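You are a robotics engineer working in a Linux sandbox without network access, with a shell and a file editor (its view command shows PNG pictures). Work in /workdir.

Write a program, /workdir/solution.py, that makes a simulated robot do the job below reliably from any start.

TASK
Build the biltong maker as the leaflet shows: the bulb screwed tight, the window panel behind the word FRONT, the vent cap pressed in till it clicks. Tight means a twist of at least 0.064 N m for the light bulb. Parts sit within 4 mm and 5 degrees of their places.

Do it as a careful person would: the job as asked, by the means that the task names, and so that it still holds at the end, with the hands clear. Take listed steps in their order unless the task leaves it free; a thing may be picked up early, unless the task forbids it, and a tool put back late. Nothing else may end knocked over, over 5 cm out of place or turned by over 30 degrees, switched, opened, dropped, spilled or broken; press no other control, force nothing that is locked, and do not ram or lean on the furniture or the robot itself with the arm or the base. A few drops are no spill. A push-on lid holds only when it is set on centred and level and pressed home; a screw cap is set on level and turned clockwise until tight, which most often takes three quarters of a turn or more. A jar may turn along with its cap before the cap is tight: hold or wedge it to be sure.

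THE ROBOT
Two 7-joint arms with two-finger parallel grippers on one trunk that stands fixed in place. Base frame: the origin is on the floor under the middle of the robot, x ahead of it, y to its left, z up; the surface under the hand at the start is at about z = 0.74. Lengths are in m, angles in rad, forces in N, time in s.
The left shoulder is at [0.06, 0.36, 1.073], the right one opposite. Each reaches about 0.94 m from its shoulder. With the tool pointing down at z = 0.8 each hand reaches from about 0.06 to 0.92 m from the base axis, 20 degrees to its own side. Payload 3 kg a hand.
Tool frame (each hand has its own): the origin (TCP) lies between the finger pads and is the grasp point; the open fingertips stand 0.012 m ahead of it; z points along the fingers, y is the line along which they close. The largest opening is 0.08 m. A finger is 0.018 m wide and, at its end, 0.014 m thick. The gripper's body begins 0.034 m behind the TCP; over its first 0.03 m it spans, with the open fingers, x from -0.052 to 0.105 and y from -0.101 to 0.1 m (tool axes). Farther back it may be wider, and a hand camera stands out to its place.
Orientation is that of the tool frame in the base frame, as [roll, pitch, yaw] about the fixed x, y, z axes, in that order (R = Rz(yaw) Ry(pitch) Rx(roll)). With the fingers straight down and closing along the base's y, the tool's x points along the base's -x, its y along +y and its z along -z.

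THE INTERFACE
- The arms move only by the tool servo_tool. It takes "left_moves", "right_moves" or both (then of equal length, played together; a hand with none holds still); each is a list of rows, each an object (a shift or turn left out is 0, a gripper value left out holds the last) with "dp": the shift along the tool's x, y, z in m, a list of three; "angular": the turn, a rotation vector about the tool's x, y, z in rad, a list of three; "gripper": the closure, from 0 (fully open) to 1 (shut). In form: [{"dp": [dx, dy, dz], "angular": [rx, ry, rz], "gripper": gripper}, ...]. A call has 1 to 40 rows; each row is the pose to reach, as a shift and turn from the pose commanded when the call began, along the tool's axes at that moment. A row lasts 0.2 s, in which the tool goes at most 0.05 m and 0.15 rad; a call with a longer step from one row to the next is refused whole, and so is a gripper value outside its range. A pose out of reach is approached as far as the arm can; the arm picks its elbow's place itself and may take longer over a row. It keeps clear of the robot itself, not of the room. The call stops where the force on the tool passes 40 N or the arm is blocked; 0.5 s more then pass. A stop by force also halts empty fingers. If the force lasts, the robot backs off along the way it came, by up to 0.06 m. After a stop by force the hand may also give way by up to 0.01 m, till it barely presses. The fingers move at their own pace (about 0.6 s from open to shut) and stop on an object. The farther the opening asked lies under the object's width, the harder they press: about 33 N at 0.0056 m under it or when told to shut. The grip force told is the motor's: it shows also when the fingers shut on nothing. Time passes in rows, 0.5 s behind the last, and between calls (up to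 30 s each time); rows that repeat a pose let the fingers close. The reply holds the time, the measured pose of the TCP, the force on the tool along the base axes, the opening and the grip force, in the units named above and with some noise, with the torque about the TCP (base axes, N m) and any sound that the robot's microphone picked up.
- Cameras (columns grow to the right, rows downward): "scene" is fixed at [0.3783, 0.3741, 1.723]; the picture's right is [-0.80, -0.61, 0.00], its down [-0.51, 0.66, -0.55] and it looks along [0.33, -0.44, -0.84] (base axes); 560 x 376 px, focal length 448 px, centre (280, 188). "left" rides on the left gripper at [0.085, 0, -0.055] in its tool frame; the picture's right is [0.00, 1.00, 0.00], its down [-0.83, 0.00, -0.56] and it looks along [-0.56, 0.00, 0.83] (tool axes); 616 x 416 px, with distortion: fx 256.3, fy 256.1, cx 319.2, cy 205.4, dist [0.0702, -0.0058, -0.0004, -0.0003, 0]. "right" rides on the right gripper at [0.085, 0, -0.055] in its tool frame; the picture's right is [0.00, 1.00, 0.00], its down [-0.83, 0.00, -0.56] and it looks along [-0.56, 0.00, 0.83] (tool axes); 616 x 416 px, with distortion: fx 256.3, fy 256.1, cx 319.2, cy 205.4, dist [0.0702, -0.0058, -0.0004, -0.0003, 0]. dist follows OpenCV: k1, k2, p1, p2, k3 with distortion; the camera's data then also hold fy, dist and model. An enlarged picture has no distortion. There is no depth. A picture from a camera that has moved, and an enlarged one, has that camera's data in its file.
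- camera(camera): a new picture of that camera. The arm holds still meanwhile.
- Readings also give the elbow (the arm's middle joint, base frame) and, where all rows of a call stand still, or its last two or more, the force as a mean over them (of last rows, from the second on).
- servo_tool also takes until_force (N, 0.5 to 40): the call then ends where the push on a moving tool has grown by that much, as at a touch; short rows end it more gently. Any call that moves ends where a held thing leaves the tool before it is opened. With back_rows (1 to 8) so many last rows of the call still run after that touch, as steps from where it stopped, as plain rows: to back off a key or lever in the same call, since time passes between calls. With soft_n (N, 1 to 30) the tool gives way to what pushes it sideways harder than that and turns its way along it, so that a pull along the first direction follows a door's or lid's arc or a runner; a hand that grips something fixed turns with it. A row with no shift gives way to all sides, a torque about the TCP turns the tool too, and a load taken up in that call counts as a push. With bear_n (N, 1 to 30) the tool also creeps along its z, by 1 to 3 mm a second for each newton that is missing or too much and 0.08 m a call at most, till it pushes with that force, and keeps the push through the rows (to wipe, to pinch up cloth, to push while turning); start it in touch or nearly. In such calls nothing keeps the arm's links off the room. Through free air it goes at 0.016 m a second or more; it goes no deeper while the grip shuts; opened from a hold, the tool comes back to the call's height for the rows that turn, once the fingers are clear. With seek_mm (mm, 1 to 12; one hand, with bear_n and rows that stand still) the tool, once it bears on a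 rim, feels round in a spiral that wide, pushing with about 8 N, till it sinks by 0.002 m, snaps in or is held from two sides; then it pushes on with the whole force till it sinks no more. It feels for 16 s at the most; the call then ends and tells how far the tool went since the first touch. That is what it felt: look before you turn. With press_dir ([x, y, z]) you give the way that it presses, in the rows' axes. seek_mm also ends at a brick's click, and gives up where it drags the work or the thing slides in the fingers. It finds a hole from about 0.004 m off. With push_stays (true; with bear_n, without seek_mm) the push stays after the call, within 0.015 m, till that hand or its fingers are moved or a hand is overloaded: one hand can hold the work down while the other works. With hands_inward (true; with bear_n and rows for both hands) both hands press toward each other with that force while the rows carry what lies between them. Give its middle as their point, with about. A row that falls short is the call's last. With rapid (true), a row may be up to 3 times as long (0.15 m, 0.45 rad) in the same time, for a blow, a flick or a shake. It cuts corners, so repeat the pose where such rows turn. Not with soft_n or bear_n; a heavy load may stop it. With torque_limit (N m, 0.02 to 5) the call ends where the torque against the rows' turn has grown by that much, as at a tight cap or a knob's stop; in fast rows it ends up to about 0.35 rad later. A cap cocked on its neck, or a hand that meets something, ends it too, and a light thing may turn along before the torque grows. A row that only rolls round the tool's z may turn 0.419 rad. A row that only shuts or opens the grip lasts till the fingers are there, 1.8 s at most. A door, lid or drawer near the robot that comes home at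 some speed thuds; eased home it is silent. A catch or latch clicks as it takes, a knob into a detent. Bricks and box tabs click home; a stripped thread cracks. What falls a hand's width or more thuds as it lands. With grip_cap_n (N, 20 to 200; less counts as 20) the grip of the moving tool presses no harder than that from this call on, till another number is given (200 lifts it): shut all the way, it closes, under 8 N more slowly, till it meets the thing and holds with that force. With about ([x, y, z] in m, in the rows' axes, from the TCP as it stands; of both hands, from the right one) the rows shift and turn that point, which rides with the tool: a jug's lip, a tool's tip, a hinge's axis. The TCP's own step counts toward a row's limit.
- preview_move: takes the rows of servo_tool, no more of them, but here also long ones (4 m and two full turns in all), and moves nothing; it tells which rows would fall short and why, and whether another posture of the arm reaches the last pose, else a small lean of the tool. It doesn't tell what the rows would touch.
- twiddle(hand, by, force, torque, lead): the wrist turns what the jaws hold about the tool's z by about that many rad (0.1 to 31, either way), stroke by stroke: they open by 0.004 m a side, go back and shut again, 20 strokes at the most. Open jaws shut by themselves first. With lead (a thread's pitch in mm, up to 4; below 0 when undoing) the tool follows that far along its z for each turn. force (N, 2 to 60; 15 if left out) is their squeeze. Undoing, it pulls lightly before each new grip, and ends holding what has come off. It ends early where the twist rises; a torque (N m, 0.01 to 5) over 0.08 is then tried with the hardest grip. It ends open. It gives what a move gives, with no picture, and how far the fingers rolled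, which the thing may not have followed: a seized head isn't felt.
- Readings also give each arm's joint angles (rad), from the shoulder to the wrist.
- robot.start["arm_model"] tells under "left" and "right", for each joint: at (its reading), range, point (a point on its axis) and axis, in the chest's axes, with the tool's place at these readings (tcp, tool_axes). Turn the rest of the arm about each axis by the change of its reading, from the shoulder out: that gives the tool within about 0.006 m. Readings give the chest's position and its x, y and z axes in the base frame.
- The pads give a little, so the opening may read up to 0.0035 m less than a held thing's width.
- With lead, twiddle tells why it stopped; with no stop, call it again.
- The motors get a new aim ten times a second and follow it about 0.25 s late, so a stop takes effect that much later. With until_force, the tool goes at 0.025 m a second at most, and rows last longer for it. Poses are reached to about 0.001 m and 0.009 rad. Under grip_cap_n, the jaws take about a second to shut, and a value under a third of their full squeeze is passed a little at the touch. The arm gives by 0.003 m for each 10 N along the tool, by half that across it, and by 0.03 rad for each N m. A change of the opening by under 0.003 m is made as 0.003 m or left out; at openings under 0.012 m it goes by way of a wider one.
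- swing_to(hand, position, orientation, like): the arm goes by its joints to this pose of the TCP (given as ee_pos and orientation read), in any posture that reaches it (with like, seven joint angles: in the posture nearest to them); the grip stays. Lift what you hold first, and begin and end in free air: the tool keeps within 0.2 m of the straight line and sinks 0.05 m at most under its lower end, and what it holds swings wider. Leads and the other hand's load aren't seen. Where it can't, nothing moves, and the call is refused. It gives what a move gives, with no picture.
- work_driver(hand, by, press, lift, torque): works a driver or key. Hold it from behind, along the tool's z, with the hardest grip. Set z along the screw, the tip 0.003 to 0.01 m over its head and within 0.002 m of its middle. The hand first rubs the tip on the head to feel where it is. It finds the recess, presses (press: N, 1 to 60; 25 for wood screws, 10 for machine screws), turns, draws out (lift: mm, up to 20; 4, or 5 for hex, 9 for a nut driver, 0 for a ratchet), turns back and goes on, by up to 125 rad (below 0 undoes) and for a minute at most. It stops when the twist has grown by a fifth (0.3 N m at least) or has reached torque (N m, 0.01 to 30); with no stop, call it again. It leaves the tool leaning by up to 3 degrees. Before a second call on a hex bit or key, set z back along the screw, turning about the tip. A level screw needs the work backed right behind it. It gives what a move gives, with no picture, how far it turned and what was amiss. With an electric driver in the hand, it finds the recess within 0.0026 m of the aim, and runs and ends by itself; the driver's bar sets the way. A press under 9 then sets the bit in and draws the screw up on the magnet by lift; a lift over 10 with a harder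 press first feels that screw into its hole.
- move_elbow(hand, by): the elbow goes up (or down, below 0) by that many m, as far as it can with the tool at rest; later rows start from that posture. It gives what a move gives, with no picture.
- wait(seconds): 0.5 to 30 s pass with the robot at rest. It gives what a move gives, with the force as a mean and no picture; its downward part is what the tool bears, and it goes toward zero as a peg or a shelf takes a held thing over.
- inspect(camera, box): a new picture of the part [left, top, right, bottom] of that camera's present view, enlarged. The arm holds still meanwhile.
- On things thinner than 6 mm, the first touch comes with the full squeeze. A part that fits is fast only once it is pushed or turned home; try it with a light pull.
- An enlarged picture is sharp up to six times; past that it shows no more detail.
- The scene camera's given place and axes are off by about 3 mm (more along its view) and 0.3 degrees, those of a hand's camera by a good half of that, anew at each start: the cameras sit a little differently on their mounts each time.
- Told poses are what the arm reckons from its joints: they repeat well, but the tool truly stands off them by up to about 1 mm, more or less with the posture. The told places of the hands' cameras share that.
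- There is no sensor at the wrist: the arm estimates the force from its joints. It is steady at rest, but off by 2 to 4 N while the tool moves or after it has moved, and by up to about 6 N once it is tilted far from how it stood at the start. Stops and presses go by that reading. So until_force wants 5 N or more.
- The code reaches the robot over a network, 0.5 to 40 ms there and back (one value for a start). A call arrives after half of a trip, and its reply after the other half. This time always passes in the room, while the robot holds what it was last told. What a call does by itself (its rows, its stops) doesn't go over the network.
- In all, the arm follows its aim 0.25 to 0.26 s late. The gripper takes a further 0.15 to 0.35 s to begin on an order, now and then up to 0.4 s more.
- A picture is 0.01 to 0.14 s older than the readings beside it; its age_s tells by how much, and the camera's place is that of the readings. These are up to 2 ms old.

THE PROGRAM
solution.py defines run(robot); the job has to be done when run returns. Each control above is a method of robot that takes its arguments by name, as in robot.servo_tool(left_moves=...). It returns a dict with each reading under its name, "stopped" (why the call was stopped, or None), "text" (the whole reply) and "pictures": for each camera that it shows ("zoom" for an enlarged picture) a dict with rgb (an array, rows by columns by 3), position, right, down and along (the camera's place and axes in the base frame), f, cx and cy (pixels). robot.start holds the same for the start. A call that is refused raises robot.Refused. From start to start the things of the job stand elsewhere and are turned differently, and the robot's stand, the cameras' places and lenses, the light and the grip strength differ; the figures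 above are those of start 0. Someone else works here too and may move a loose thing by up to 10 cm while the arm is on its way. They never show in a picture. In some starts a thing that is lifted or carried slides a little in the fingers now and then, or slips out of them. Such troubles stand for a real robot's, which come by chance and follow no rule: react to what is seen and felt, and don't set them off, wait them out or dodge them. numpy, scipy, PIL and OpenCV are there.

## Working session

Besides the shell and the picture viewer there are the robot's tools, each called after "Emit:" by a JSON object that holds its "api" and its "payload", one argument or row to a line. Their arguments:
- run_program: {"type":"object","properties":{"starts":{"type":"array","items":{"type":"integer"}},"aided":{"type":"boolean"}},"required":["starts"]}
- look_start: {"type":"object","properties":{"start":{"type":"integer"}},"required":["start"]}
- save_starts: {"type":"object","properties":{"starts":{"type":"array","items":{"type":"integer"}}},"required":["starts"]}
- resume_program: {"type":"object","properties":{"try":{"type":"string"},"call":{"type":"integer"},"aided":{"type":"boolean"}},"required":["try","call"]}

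Start 0 reads:
t: 0.0
left_ee_pos: [0.3327, 0.0448, 1.1282]
left_orientation: [3.14, -0.001, 3.138]
left_contact_force: [0.0, 0.0, 0.0]
left_wrist_torque: [0.0, 0.0, 0.0]
left_width: 0.08
left_finger_force: 0.1
left_joint angles: [0.724, -0.44, 0.117, 2.368, 0.054, 1.213, 0.808]
left_elbow: [0.008, 0.393, 1.3939]
right_ee_pos: [0.5623, -0.3609, 1.0592]
right_orientation: [3.141, 0.0, 3.141]
right_contact_force: [0.0, 0.0, 0.0]
right_wrist_torque: [0.0, 0.0, 0.0]
right_width: 0.08
right_finger_force: 0.1
right_joint angles: [-0.017, -0.12, 0.014, 2.243, 0.002, 1.021, -0.003]
right_elbow: [0.1039, -0.36, 1.3968]
chest position: [-0.0, 0.0001, 1.073]
chest axes: [[1.0, 0.0004, 0.0], [-0.0004, 1.0, 0.0], [0.0, 0.0, 1.0]]
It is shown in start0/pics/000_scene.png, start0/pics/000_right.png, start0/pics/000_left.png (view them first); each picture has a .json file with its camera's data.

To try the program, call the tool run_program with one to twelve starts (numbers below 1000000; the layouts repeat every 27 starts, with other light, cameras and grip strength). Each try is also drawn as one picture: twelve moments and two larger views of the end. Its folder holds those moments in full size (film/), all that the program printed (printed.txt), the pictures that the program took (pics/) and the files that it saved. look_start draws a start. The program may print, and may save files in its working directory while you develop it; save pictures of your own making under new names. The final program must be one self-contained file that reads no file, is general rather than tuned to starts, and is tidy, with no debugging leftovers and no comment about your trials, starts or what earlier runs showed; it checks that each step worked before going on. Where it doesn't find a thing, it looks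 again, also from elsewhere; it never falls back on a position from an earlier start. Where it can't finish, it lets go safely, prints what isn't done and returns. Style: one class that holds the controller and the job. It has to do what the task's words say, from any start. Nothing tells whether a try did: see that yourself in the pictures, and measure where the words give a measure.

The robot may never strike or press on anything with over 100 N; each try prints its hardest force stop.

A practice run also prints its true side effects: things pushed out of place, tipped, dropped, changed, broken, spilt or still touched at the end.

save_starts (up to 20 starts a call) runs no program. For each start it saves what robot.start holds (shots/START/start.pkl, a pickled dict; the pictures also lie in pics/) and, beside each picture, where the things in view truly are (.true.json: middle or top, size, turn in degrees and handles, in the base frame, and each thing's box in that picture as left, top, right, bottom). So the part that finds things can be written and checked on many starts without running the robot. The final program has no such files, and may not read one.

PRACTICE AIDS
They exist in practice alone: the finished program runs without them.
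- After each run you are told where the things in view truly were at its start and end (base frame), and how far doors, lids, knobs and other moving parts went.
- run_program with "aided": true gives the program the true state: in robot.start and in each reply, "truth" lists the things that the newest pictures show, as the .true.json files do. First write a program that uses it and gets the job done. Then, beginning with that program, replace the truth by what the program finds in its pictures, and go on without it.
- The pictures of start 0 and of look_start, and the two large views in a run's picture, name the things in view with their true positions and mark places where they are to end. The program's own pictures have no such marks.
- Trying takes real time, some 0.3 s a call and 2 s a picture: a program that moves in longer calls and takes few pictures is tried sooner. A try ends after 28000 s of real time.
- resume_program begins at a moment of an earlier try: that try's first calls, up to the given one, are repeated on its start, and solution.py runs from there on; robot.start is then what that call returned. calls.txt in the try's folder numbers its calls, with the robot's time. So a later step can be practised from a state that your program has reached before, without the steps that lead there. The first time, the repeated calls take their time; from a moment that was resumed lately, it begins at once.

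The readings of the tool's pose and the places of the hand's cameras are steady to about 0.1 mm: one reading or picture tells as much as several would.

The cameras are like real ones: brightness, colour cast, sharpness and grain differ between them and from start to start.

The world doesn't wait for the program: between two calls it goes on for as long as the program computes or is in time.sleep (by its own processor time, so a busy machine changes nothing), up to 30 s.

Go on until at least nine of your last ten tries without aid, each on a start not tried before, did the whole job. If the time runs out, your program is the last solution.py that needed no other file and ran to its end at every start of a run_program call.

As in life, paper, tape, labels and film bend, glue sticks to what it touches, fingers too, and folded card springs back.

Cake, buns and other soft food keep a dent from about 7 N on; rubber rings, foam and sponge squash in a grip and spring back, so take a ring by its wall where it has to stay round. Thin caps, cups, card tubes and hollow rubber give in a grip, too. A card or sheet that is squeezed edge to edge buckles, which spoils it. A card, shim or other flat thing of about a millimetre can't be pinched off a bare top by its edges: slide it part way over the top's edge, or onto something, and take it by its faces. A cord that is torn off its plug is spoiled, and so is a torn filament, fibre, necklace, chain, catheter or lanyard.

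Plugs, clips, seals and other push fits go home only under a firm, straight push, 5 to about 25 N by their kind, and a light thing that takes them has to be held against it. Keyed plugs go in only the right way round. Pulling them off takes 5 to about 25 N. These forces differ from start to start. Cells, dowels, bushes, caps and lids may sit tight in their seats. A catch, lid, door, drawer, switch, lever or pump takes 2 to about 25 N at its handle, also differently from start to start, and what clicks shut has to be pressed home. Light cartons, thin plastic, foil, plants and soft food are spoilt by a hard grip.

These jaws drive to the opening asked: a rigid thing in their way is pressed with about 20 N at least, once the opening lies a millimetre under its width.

```bash
cd /workdir; ls -laR . | head -50; for f in start0/pics/*.json; do echo $f; cat $f; echo; done; nproc; free -g; python3 -V; pip list 2>/dev/null
```

```text
.:
total 16
drwxr-xr-x  4 agent agent 4096 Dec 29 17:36 .
drwxr-xr-x 22 root  root  4096 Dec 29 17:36 ..
drwxr-xr-x  2 agent agent 4096 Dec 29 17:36 pics
drwxr-xr-x  3 agent agent 4096 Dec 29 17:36 start0

./pics:
total 8
drwxr-xr-x 2 agent agent 4096 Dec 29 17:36 .
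drwxr-xr-x 4 agent agent 4096 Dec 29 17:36 ..

./start0:
total 12
drwxr-xr-x 3 agent agent 4096 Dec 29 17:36 .
drwxr-xr-x 4 agent agent 4096 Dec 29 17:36 ..
drwxr-xr-x 2 agent agent 4096 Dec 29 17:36 pics

./start0/pics:
total 1112
drwxr-xr-x 2 agent agent   4096 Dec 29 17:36 .
drwxr-xr-x 3 agent agent   4096 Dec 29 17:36 ..
-rw-r--r-- 1 agent agent    276 Jan  1  1970 000_left.json
-rw-r--r-- 1 agent agent 405590 Jan  1  1970 000_left.png
-rw-r--r-- 1 agent agent    276 Jan  1  1970 000_right.json
-rw-r--r-- 1 agent agent 373070 Jan  1  1970 000_right.png
-rw-r--r-- 1 agent agent    197 Jan  1  1970 000_scene.json
-rw-r--r-- 1 agent agent 330211 Jan  1  1970 000_scene.png
start0/pics/000_left.json
{"position": [0.2472, 0.0453, 1.1824], "right": [0.0039, 1.0, 0.0021], "down": [0.8288, -0.0043, 0.5595], "along": [0.5595, -0.0005, -0.8288], "f": 256.3, "cx": 319.2, "cy": 205.4, "fy": 256.1, "dist": [0.0702, -0.0058, -0.0004, -0.0003, 0], "model": "radial", "age_s": 0.036}
start0/pics/000_right.json
{"position": [0.4779, -0.3609, 1.1143], "right": [-0.0003, 1.0, 0.0006], "down": [0.8274, -0.0001, 0.5616], "along": [0.5616, 0.0006, -0.8274], "f": 256.3, "cx": 319.2, "cy": 205.4, "fy": 256.1, "dist": [0.0702, -0.0058, -0.0004, -0.0003, 0], "model": "radial", "age_s": 0.02}
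start0/pics/000_scene.json
{"position": [0.3783, 0.3741, 1.723], "right": [-0.7957, -0.6057, 0.0], "down": [-0.5059, 0.6646, -0.5499], "along": [0.333, -0.4375, -0.8353], "f": 447.6, "cx": 280.0, "cy": 188.0, "age_s": 0.079}
2
               total        used        free      shared  buff/cache   available
Mem:               3           0           3           0           0           3
Swap:              0           0           0
Python 3.13.15
```

View /workdir/start0/pics/000_scene.png

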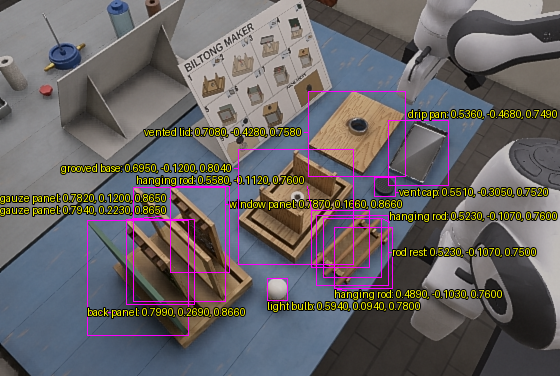

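View /workdir/start0/pics/000_right.png

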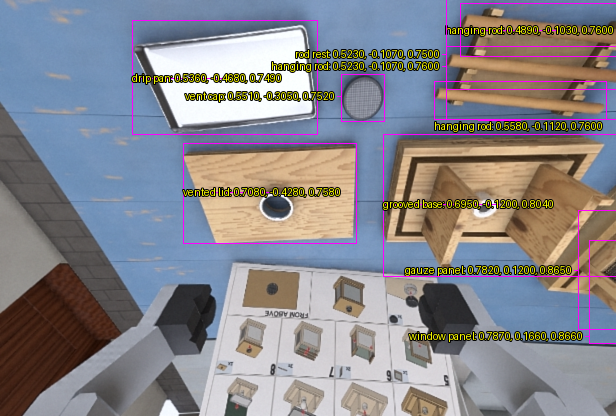

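View /workdir/start0/pics/000_left.png

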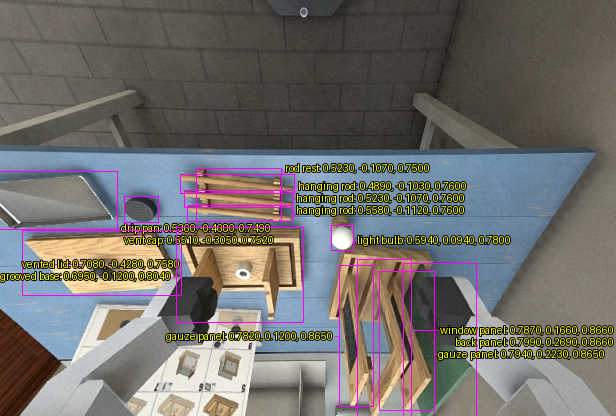

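Emit:
{"api": "save_starts", "payload": {
  "starts": [0,1,2,3,4,5,6,7,8,9,10,11,12,13]
}}

```text
shots/0: start.pkl, pics/000_scene.true.json, pics/000_right.true.json, pics/000_left.true.json
shots/1: start.pkl, pics/000_scene.true.json, pics/000_right.true.json, pics/000_left.true.json
shots/2: start.pkl, pics/000_scene.true.json, pics/000_right.true.json, pics/000_left.true.json
shots/3: start.pkl, pics/000_scene.true.json, pics/000_right.true.json, pics/000_left.true.json
shots/4: start.pkl, pics/000_scene.true.json, pics/000_right.true.json, pics/000_left.true.json
shots/5: start.pkl, pics/000_scene.true.json, pics/000_right.true.json, pics/000_left.true.json
shots/6: start.pkl, pics/000_scene.true.json, pics/000_right.true.json, pics/000_left.true.json
shots/7: start.pkl, pics/000_scene.true.json, pics/000_right.true.json, pics/000_left.true.json
shots/8: start.pkl, pics/000_scene.true.json, pics/000_right.true.json, pics/000_left.true.json
shots/9: start.pkl, pics/000_scene.true.json, pics/000_right.true.json, pics/000_left.true.json
shots/10: start.pkl, pics/000_scene.true.json, pics/000_right.true.json, pics/000_left.true.json
shots/11: start.pkl, pics/000_scene.true.json, pics/000_right.true.json, pics/000_left.true.json
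shots/12: start.pkl, pics/000_scene.true.json, pics/000_right.true.json, pics/000_left.true.json
shots/13: start.pkl, pics/000_scene.true.json, pics/000_right.true.json, pics/000_left.true.json
```

Emit:
{"api": "look_start", "payload": {
  "start": 1
}}

```text
t: 0.0
left_ee_pos: [0.2823, 0.5725, 1.0661]
left_orientation: [-3.141, 0.0, -3.14]
left_contact_force: [0.0, 0.0, 0.0]
left_wrist_torque: [0.0, 0.0, 0.0]
left_width: 0.0799
left_finger_force: 0.0
left_joint angles: [-0.754, -0.782, -0.007, 2.777, -0.005, 1.148, -0.756]
left_elbow: [-0.0601, 0.2479, 1.355]
right_ee_pos: [0.5024, -0.2307, 1.0642]
right_orientation: [-3.142, -0.002, -3.142]
right_contact_force: [0.0, 0.0, 0.0]
right_wrist_torque: [0.0, 0.0, 0.0]
right_width: 0.0799
right_finger_force: 0.1
right_joint angles: [0.15, -0.251, 0.127, 2.363, 0.038, 1.03, 0.255]
right_elbow: [0.0591, -0.349, 1.399]
chest position: [-0.0001, -0.0001, 1.073]
chest axes: [[1.0, 0.0004, 0.0], [-0.0004, 1.0, 0.0], [0.0, 0.0, 1.0]]
pictures: runs/002_start1/pics/000_scene.png, runs/002_start1/pics/000_right.png, runs/002_start1/pics/000_left.png
```

```bash
cd /workdir; ls shots/0/pics; cat shots/0/pics/000_scene.true.json; echo; python3 -c "
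import pickle
s=pickle.load(open('shots/0/start.pkl','rb'))
for k,v in s.items():
    if k=='pictures':
        for c,p in v.items(): print(c,{a:(b if a!='rgb' else b.shape) for a,b in p.items()})
    else: print(k,repr(v))
"
```

```text
000_left.json
000_left.png
000_left.true.json
000_right.json
000_right.png
000_right.true.json
000_scene.json
000_scene.png
000_scene.true.json
{"time_s": 0.0, "things": [{"name": "back panel", "centre": [0.799, 0.269, 0.866], "size": [0.223, 0.009, 0.235], "yaw": -7.0, "tilt": 2, "foot_top_z": [0.748, 0.983], "box": [87, 220, 188, 335]}, {"name": "window panel", "centre": [0.787, 0.166, 0.866], "size": [0.223, 0.009, 0.235], "yaw": -7.0, "tilt": 2, "foot_top_z": [0.748, 0.983], "box": [133, 187, 225, 301]}, {"name": "gauze panel", "centre": [0.794, 0.223, 0.865], "size": [0.124, 0.02, 0.235], "yaw": -7.0, "tilt": 2, "foot_top_z": [0.748, 0.983], "box": [126, 219, 194, 304]}, {"name": "gauze panel", "centre": [0.782, 0.12, 0.865], "size": [0.124, 0.02, 0.235], "yaw": -7.0, "tilt": 2, "foot_top_z": [0.748, 0.983], "box": [170, 186, 229, 272]}, {"name": "drip pan", "centre": [0.536, -0.468, 0.749], "size": [0.2, 0.1, 0.018], "yaw": -83.0, "tilt": 0, "foot_top_z": [0.74, 0.758], "box": [388, 120, 448, 185]}, {"name": "hanging rod", "centre": [0.489, -0.103, 0.76], "size": [0.203, 0.012, 0.012], "yaw": -97.0, "tilt": 7, "foot_top_z": [0.753, 0.767], "box": [334, 227, 392, 288]}, {"name": "hanging rod", "centre": [0.523, -0.107, 0.76], "size": [0.203, 0.012, 0.012], "yaw": -97.0, "tilt": 7, "foot_top_z": [0.753, 0.767], "box": [323, 218, 381, 277]}, {"name": "hanging rod", "centre": [0.558, -0.112, 0.76], "size": [0.203, 0.012, 0.012], "yaw": -97.0, "tilt": 7, "foot_top_z": [0.753, 0.767], "box": [311, 210, 369, 267]}, {"name": "vented lid",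 "centre": [0.708, -0.428, 0.758], "size": [0.25, 0.17, 0.036], "yaw": -87.0, "tilt": 0, "foot_top_z": [0.74, 0.776], "box": [308, 91, 405, 176]}, {"name": "light bulb", "centre": [0.594, 0.094, 0.78], "size": [0.045, 0.045, 0.072], "yaw": -79.0, "tilt": 0, "foot_top_z": [0.744, 0.816], "box": [267, 278, 287, 300]}, {"name": "vent cap", "centre": [0.551, -0.305, 0.752], "size": [0.052, 0.052, 0.024], "yaw": -87.0, "tilt": 0, "foot_top_z": [0.74, 0.764], "box": [374, 177, 395, 196]}, {"name": "grooved base", "centre": [0.695, -0.12, 0.804], "size": [0.25, 0.17, 0.128], "yaw": -90.0, "tilt": 0, "foot_top_z": [0.74, 0.868], "box": [238, 149, 353, 264]}, {"name": "rod rest", "centre": [0.523, -0.107, 0.75], "size": [0.152, 0.096, 0.02], "yaw": -97.0, "tilt": 0, "foot_top_z": [0.74, 0.76], "box": [316, 215, 388, 285]}]}
stopped None
text 't: 0.0\nleft_ee_pos: [0.3327, 0.0448, 1.1282]\nleft_orientation: [3.14, -0.001, 3.138]\nleft_contact_force: [0.0, 0.0, 0.0]\nleft_wrist_torque: [0.0, 0.0, 0.0]\nleft_width: 0.08\nleft_finger_force: 0.1\nleft_joint angles: [0.724, -0.44, 0.117, 2.368, 0.054, 1.213, 0.808]\nleft_elbow: [0.008, 0.393, 1.3939]\nright_ee_pos: [0.5623, -0.3609, 1.0592]\nright_orientation: [3.141, 0.0, 3.141]\nright_contact_force: [0.0, 0.0, 0.0]\nright_wrist_torque: [0.0, 0.0, 0.0]\nright_width: 0.08\nright_finger_force: 0.1\nright_joint angles: [-0.017, -0.12, 0.014, 2.243, 0.002, 1.021, -0.003]\nright_elbow: [0.1039, -0.36, 1.3968]\nchest position: [-0.0, 0.0001, 1.073]\nchest axes: [[1.0, 0.0004, 0.0], [-0.0004, 1.0, 0.0], [0.0, 0.0, 1.0]]'
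t 0.0
left_ee_pos [0.3327, 0.0448, 1.1282]
left_orientation [3.14, -0.001, 3.138]
left_contact_force [0.0, 0.0, 0.0]
left_wrist_torque [0.0, 0.0, 0.0]
left_width 0.08
left_finger_force 0.1
left_joint angles [0.724, -0.44, 0.117, 2.368, 0.054, 1.213, 0.808]
left_elbow [0.008, 0.393, 1.3939]
right_ee_pos [0.5623, -0.3609, 1.0592]
right_orientation [3.141, 0.0, 3.141]
right_contact_force [0.0, 0.0, 0.0]
right_wrist_torque [0.0, 0.0, 0.0]
right_width 0.08
right_finger_force 0.1
right_joint angles [-0.017, -0.12, 0.014, 2.243, 0.002, 1.021, -0.003]
right_elbow [0.1039, -0.36, 1.3968]
chest position [-0.0, 0.0001, 1.073]
chest axes [[1.0, 0.0004, 0.0], [-0.0004, 1.0, 0.0], [0.0, 0.0, 1.0]]
scene {'position': array([0.3783, 0.3741, 1.723 ]), 'right': array([-0.7957, -0.6057,  0.    ]), 'down': array([-0.5059,  0.6646, -0.5499]), 'along': array([ 0.333 , -0.4375, -0.8353]), 'f': 447.6, 'cx': 280.0, 'cy': 188.0, 'age_s': 0.079, 'rgb': (376, 560, 3)}
right {'position': array([ 0.4779, -0.3609,  1.1143]), 'right': array([-3.e-04,  1.e+00,  6.e-04]), 'down': array([ 8.274e-01, -1.000e-04,  5.616e-01]), 'along': array([ 5.616e-01,  6.000e-04, -8.274e-01]), 'f': 256.3, 'cx': 319.2, 'cy': 205.4, 'fy': 256.1, 'dist': array([ 0.0702, -0.0058, -0.0004, -0.0003,  0.    ]), 'model': 'radial', 'age_s': 0.02, 'rgb': (416, 616, 3)}
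left {'position': array([0.2472, 0.0453, 1.1824]), 'right': array([0.0039, 1.    , 0.0021]), 'down': array([ 0.8288, -0.0043,  0.5595]), 'along': array([ 5.595e-01, -5.000e-04, -8.288e-01]), 'f': 256.3, 'cx': 319.2, 'cy': 205.4, 'fy': 256.1, 'dist': array([ 0.0702, -0.0058, -0.0004, -0.0003,  0.    ]), 'model': 'radial', 'age_s': 0.036, 'rgb': (416, 616, 3)}
arm_model {'left': {'at': [0.72501, -0.44, 0.11641, 2.36911, 0.05358, 1.21265, 0.80756], 'range': [[-2.86234, 2.86234], [-1.72788, 1.72788], [-2.86234, 2.86234], [0.10472, 3.03687], [-2.86234, 2.86234], [-0.57596, 3.12414], [-3.64774, 2.07694]], 'point': [[0.06, 0.36, 0.0], [0.06, 0.36, 0.0], [-0.0407, 0.4492, 0.2859], [0.0084, 0.3929, 0.3208], [0.2725, 0.1082, 0.2624], [0.2725, 0.1082, 0.2624], [0.3329, 0.0445, 0.1552]], 'axis': [[0.0, 0.0, -1.0], [0.6631, 0.7485, 0.0], [0.3188, -0.2824, -0.9048], [0.7373, 0.6738, 0.0495], [-0.644, 0.6788, 0.3528], [0.7253, 0.6884, -0.0007], [0.0021, -0.0013, 1.0]], 'slides': [False, False, False, False, False, False, False], 'tcp': [0.3327, 0.0446, 0.0552], 'tool_axes': [[-1.0, 0.0039, 0.0021], [0.0039, 1.0, 0.0012], [-0.0021, 0.0013, -1.0]]}, 'right': {'at': [-0.01693, -0.12113, 0.01414, 2.24188, 0.00157, 1.02067, -0.00401], 'range': [[-2.86234, 2.86234], [-1.72788, 1.72788], [-2.86234, 2.86234], [0.10472, 3.03687], [-2.86234, 2.86234], [-0.57596, 3.12414], [-3.64774, 2.07694]], 'point': [[0.06, -0.36, 0.0], [0.06, -0.36, 0.0], [0.0218, -0.3594, 0.3137], [0.1037, -0.3596, 0.3237], [0.4742, -0.3609, 0.1933], [0.4742, -0.3609, 0.1933], [0.5622, -0.3612, 0.0863]], 'axis': [[0.0, 0.0, 1.0], [0.0169, 0.9999, 0.0], [-0.1208, 0.002, 0.9927], [0.0029, 1.0, -0.0017], [0.8525, -0.0033, -0.5227], [0.0037, 1.0, -0.0003], [0.0002, -0.0003, -1.0]], 'slides': [False, False, False, False, False,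 False, False], 'tcp': [0.5622, -0.3613, -0.0137], 'tool_axes': [[-1.0, -0.0003, -0.0002], [-0.0003, 1.0, -0.0003], [0.0002, -0.0003, -1.0]]}}
```

View /workdir/runs/002_start1/pics/000_scene.png

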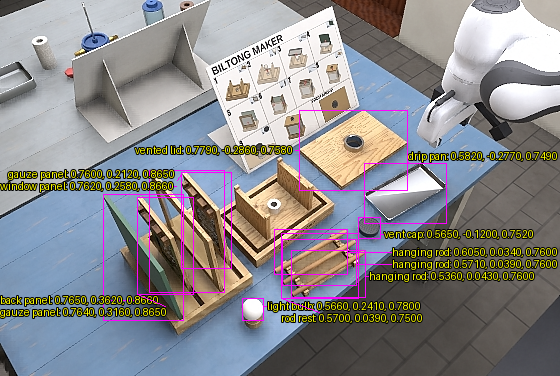

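Emit:
{"api": "save_starts", "payload": {
  "starts": [14,15,16,17,18,19,20,21,22,23,24,25,26]
}}

```text
shots/14: start.pkl, pics/000_scene.true.json, pics/000_right.true.json, pics/000_left.true.json
shots/15: start.pkl, pics/000_scene.true.json, pics/000_right.true.json, pics/000_left.true.json
shots/16: start.pkl, pics/000_scene.true.json, pics/000_right.true.json, pics/000_left.true.json
shots/17: start.pkl, pics/000_scene.true.json, pics/000_right.true.json, pics/000_left.true.json
shots/18: start.pkl, pics/000_scene.true.json, pics/000_right.true.json, pics/000_left.true.json
shots/19: start.pkl, pics/000_scene.true.json, pics/000_right.true.json, pics/000_left.true.json
shots/20: start.pkl, pics/000_scene.true.json, pics/000_right.true.json, pics/000_left.true.json
shots/21: start.pkl, pics/000_scene.true.json, pics/000_right.true.json, pics/000_left.true.json
shots/22: start.pkl, pics/000_scene.true.json, pics/000_right.true.json, pics/000_left.true.json
shots/23: start.pkl, pics/000_scene.true.json, pics/000_right.true.json, pics/000_left.true.json
shots/24: start.pkl, pics/000_scene.true.json, pics/000_right.true.json, pics/000_left.true.json
shots/25: start.pkl, pics/000_scene.true.json, pics/000_right.true.json, pics/000_left.true.json
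shots/26: start.pkl, pics/000_scene.true.json, pics/000_right.true.json, pics/000_left.true.json
```

```bash
cd /workdir; cat > solution.py <<'E'
import numpy as np
def run(robot):
    print([a for a in dir(robot) if not a.startswith('_')])
    for box in ([180,0,340,150],[180,30,260,110],[230,10,310,90],[210,70,290,150],[260,50,340,130],[230,140,360,270],[80,170,260,350],[300,200,400,300],[300,80,460,200],[250,265,305,315]):
        r=robot.inspect(camera='scene',box=box)
        print(r['text'][:200], {k:(v if k!='rgb' else v.shape) for k,v in r['pictures']['zoom'].items()})
    for box in ([210,255,340,345],[320,255,450,345],[200,330,330,416],[320,330,460,416],[380,130,610,280],[420,0,616,130],[180,130,360,250],[330,60,400,130],[120,10,330,140]):
        r=robot.inspect(camera='right',box=box)
        print({k:(v if k!='rgb' else v.shape) for k,v in r['pictures']['zoom'].items()})
E
```

```text
(no output)
```

Emit:
{"api": "run_program", "payload": {
  "starts": [0]
}}

```text
start 0: the program ran to its end; ended at 1 s after 19 calls; force stops 0; side effects: none; picture: runs/004_start0/film.png
truly, at the start (base frame, m): back panel middle [0.799, 0.269, 0.866], turned -7.0 degrees; window panel middle [0.787, 0.166, 0.866], turned -7.0 degrees; gauze panel middle [0.794, 0.223, 0.865], turned -7.0 degrees; gauze panel middle [0.782, 0.12, 0.865], turned -7.0 degrees; drip pan middle [0.536, -0.468, 0.749], turned -83.0 degrees; hanging rod middle [0.489, -0.103, 0.76], turned -97.0 degrees; hanging rod middle [0.523, -0.107, 0.76], turned -97.0 degrees; hanging rod middle [0.558, -0.112, 0.76], turned -97.0 degrees; vented lid middle [0.708, -0.428, 0.758], turned -87.0 degrees; light bulb middle [0.594, 0.094, 0.78], turned -79.0 degrees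; vent cap middle [0.551, -0.305, 0.752], turned -87.0 degrees; grooved base middle [0.695, -0.12, 0.804], turned -90.0 degrees; rod rest middle [0.523, -0.107, 0.75], turned -97.0 degrees
truly, at the end (base frame, m): back panel middle [0.799, 0.269, 0.866], turned -7.0 degrees; window panel middle [0.787, 0.166, 0.866], turned -7.0 degrees; gauze panel middle [0.794, 0.223, 0.865], turned -7.0 degrees; gauze panel middle [0.782, 0.12, 0.865], turned -7.0 degrees; drip pan middle [0.536, -0.468, 0.749], turned -83.0 degrees; hanging rod middle [0.489, -0.103, 0.76], turned -97.0 degrees; hanging rod middle [0.523, -0.107, 0.76], turned -97.0 degrees; hanging rod middle [0.558, -0.112, 0.76], turned -97.0 degrees; vented lid middle [0.708, -0.428, 0.758], turned -87.0 degrees; light bulb middle [0.594, 0.094, 0.78], turned -79.0 degrees; vent cap middle [0.551, -0.305, 0.752], turned -87.0 degrees; grooved base middle [0.695, -0.12, 0.804], turned -90.0 degrees; rod rest middle [0.523, -0.107, 0.75], turned -97.0 degrees
097, 'rgb': (376, 560, 3)}
{'position': array([ 0.4777, -0.3612,  1.1143]), 'right': array([2.e-04, 1.e+00, 5.e-04]), 'down': array([ 8.275e-01, -4.000e-04,  5.614e-01]), 'along': array([ 5.614e-01,  3.000e-04, -8.275e-01]), 'f': 1213.1, 'cx': 513.5, 'cy': -231.9, 'age_s': 0.045, 'rgb': (417, 616, 3)}
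{'position': array([ 0.4777, -0.3612,  1.1143]), 'right': array([2.e-04, 1.e+00, 5.e-04]), 'down': array([ 8.275e-01, -4.000e-04,  5.614e-01]), 'along': array([ 5.614e-01,  3.000e-04, -8.275e-01]), 'f': 1209.9, 'cx': 3.1, 'cy': -230.2, 'age_s': 0.041, 'rgb': (417, 616, 3)}
{'position': array([ 0.4777, -0.3612,  1.1143]), 'right': array([2.e-04, 1.e+00, 5.e-04]), 'down': array([ 8.275e-01, -4.000e-04,  5.614e-01]), 'along': array([ 5.614e-01,  3.000e-04, -8.275e-01]), 'f': 1248.4, 'cx': 564.1, 'cy': -580.2, 'age_s': 0.048, 'rgb': (417, 616, 3)}
{'position': array([ 0.4777, -0.3612,  1.1143]), 'right': array([2.e-04, 1.e+00, 5.e-04]), 'down': array([ 8.275e-01, -4.000e-04,  5.615e-01]), 'along': array([ 5.615e-01,  3.000e-04, -8.275e-01]), 'f': 1164.9, 'cx': -3.7, 'cy': -513.7, 'age_s': 0.022, 'rgb': (417, 616, 3)}
{'position': array([ 0.4777, -0.3611,  1.1143]), 'right': array([2.e-04, 1.e+00, 5.e-04]), 'down': array([ 8.275e-01, -4.000e-04,  5.615e-01]), 'along': array([ 5.615e-01,  3.000e-04, -8.275e-01]), 'f': 718.6, 'cx': -157.4, 'cy': 209.4, 'age_s': 0.018, 'rgb': (417, 616, 3)}
{'position': array([ 0.4778, -0.3611,  1.1143]), 'right': array([2.e-04, 1.e+00, 5.e-04]), 'down': array([ 8.275e-01, -4.000e-04,  5.615e-01]), 'along': array([ 5.615e-01,  3.000e-04, -8.275e-01]), 'f': 847.9, 'cx': -307.1, 'cy': 648.3, 'age_s': 0.025, 'rgb': (417, 616, 3)}
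{'position': array([ 0.4778, -0.3611,  1.1143]), 'right': array([2.e-04, 1.e+00, 5.e-04]), 'down': array([ 8.275e-01, -4.000e-04,  5.615e-01]), 'along': array([ 5.615e-01,  3.000e-04, -8.275e-01]), 'f': 891.0, 'cx': 474.3, 'cy': 261.3, 'age_s': 0.022, 'rgb': (417, 616, 3)}
{'position': array([ 0.4778, -0.3611,  1.1143]), 'right': array([1.e-04, 1.e+00, 5.e-04]), 'down': array([ 8.275e-01, -4.000e-04,  5.615e-01]), 'along': array([ 5.615e-01,  3.000e-04, -8.275e-01]), 'f': 1574.7, 'cx': 29.9, 'cy': 874.7, 'age_s': 0.029, 'rgb': (417, 616, 3)}
{'position': array([ 0.4778, -0.3611,  1.1143]), 'right': array([1.e-04, 1.e+00, 5.e-04]), 'down': array([ 8.275e-01, -4.000e-04,  5.615e-01]), 'along': array([ 5.615e-01,  4.000e-04, -8.275e-01]), 'f': 781.6, 'cx': 583.0, 'cy': 591.6, 'age_s': 0.036, 'rgb': (417, 616, 3)}
```

```bash
cd /workdir; ls runs/004_start0 runs/004_start0/pics; head -5 runs/004_start0/printed.txt; cat runs/004_start0/calls.txt | head -30
mkdir -p w; cat > sheet.py <<'E'
import sys
from PIL import Image
def sheet(out, files, cols=2, scale=1.0):
    ims=[Image.open(f).convert('RGB') for f in files]
    if scale!=1: ims=[i.resize((int(i.width*scale),int(i.height*scale)),Image.LANCZOS) for i in ims]
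    w=max(i.width for i in ims);h=max(i.height for i in ims)
    rows=(len(ims)+cols-1)//cols
    S=Image.new('RGB',(w*cols,h*rows))
    for k,i in enumerate(ims): S.paste(i,((k%cols)*w,(k//cols)*h))
    S.save(out)
if __name__=='__main__':
    sheet(sys.argv[1],sys.argv[4:],int(sys.argv[2]),float(sys.argv[3]))
E
cd runs/004_start0/pics; python3 /workdir/sheet.py /workdir/w/a.png 2 1.4 $(ls *zoom*.png | sed -n 2,5p);  python3 /workdir/sheet.py /workdir/w/b.png 2 1.3 $(ls *zoom*.png | sed -n 11,14p)
```

```text
runs/004_start0:
calls.txt
film
film.png
pics
printed.txt
solution.py

runs/004_start0/pics:
000_left.json
000_left.png
000_right.json
000_right.png
000_scene.json
000_scene.png
001_zoom.json
001_zoom.png
002_zoom.json
002_zoom.png
003_zoom.json
003_zoom.png
004_zoom.json
004_zoom.png
005_zoom.json
005_zoom.png
006_zoom.json
006_zoom.png
007_zoom.json
007_zoom.png
008_zoom.json
008_zoom.png
009_zoom.json
009_zoom.png
010_zoom.json
010_zoom.png
011_zoom.json
011_zoom.png
012_zoom.json
012_zoom.png
013_zoom.json
013_zoom.png
014_zoom.json
014_zoom.png
015_zoom.json
015_zoom.png
016_zoom.json
016_zoom.png
017_zoom.json
017_zoom.png
018_zoom.json
018_zoom.png
019_zoom.json
019_zoom.png
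['Refused', 'start']
2.51 times; it has an f, cx and cy of its own {'position': array([0.3783, 0.3741, 1.723 ]), 'right': array([-0.7957, -0.6057,  0.    ]), 'down': array([-0.5059,  0.6646, -0.5499]), 'along': array([ 0.333 , -0.4375, -0.8353]), 'f': 1122.0, 'cx': 330.1, 'cy': 471.3, 'age_s': 0.063, 'rgb': (376, 560, 3)}
4.70 times; it has an f, cx and cy of its own {'position': array([0.3783, 0.3741, 1.723 ]), 'right': array([-0.7957, -0.6057,  0.    ]), 'down': array([-0.5059,  0.6646, -0.5499]), 'along': array([ 0.333 , -0.4375, -0.8353]), 'f': 2103.8, 'cx': 562.0, 'cy': 742.6, 'age_s': 0.093, 'rgb': (376, 560, 3)}
4.70 times; it has an f, cx and cy of its own {'position': array([0.3783, 0.3741, 1.723 ]), 'right': array([-0.7957, -0.6057,  0.    ]), 'down': array([-0.5059,  0.6646, -0.5499]), 'along': array([ 0.333 , -0.4375, -0.8353]), 'f': 2103.8, 'cx': 327.0, 'cy': 836.6, 'age_s': 0.056, 'rgb': (376, 560, 3)}
4.70 times; it has an f, cx and cy of its own {'position': array([0.3783, 0.3741, 1.723 ]), 'right': array([-0.7957, -0.6057,  0.    ]), 'down': array([-0.5059,  0.6646, -0.5499]), 'along': array([ 0.333 , -0.4375, -0.8353]), 'f': 2103.8, 'cx': 421.0, 'cy': 554.6, 'age_s': 0.096, 'rgb': (376, 560, 3)}
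1 0.1 s inspect
2 0.1 s inspect
3 0.1 s inspect
4 0.1 s inspect
5 0.2 s inspect
6 0.2 s inspect
7 0.2 s inspect
8 0.3 s inspect
9 0.3 s inspect
10 0.3 s inspect
11 0.4 s inspect
12 0.4 s inspect
13 0.5 s inspect
14 0.5 s inspect
15 0.5 s inspect
16 0.6 s inspect
17 0.6 s inspect
18 0.6 s inspect
19 0.7 s inspect
```

View /workdir/w/a.png

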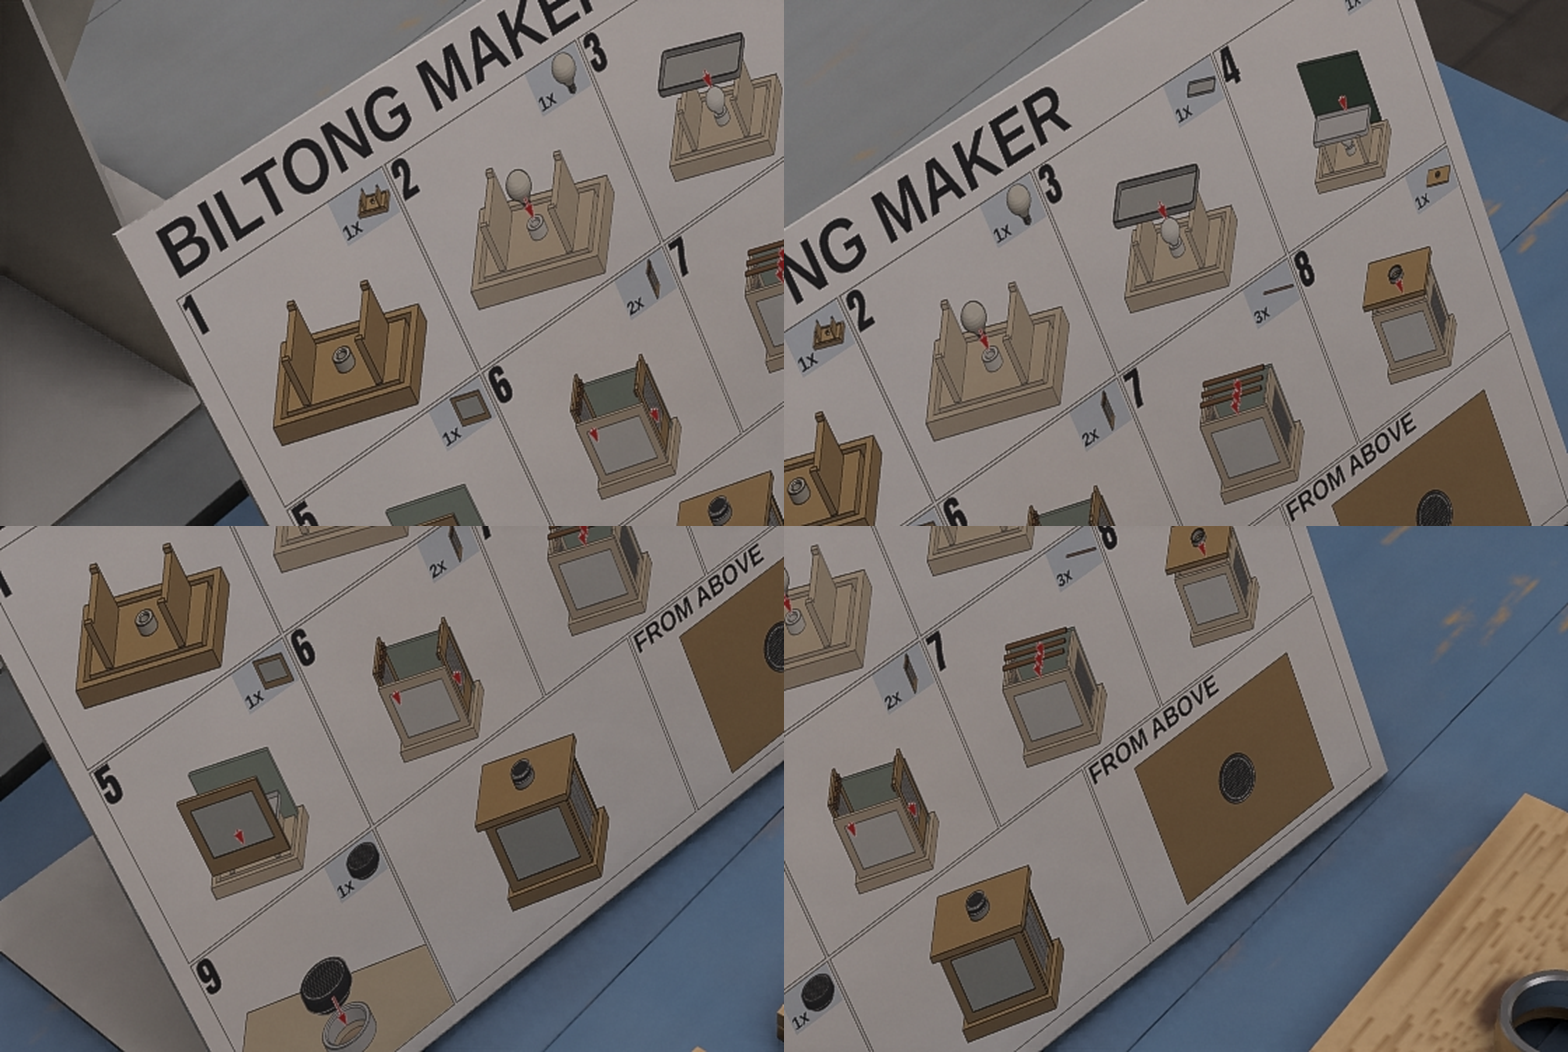

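```bash
cd /workdir/runs/004_start0/pics; python3 /workdir/sheet.py /workdir/w/a.png 2 1.4 006_zoom.png 007_zoom.png 008_zoom.png 009_zoom.png 010_zoom.png 001_zoom.png;  python3 /workdir/sheet.py /workdir/w/b.png 2 1.3 015_zoom.png 016_zoom.png 017_zoom.png 018_zoom.png 019_zoom.png 011_zoom.png
```

```text
(no output)
```

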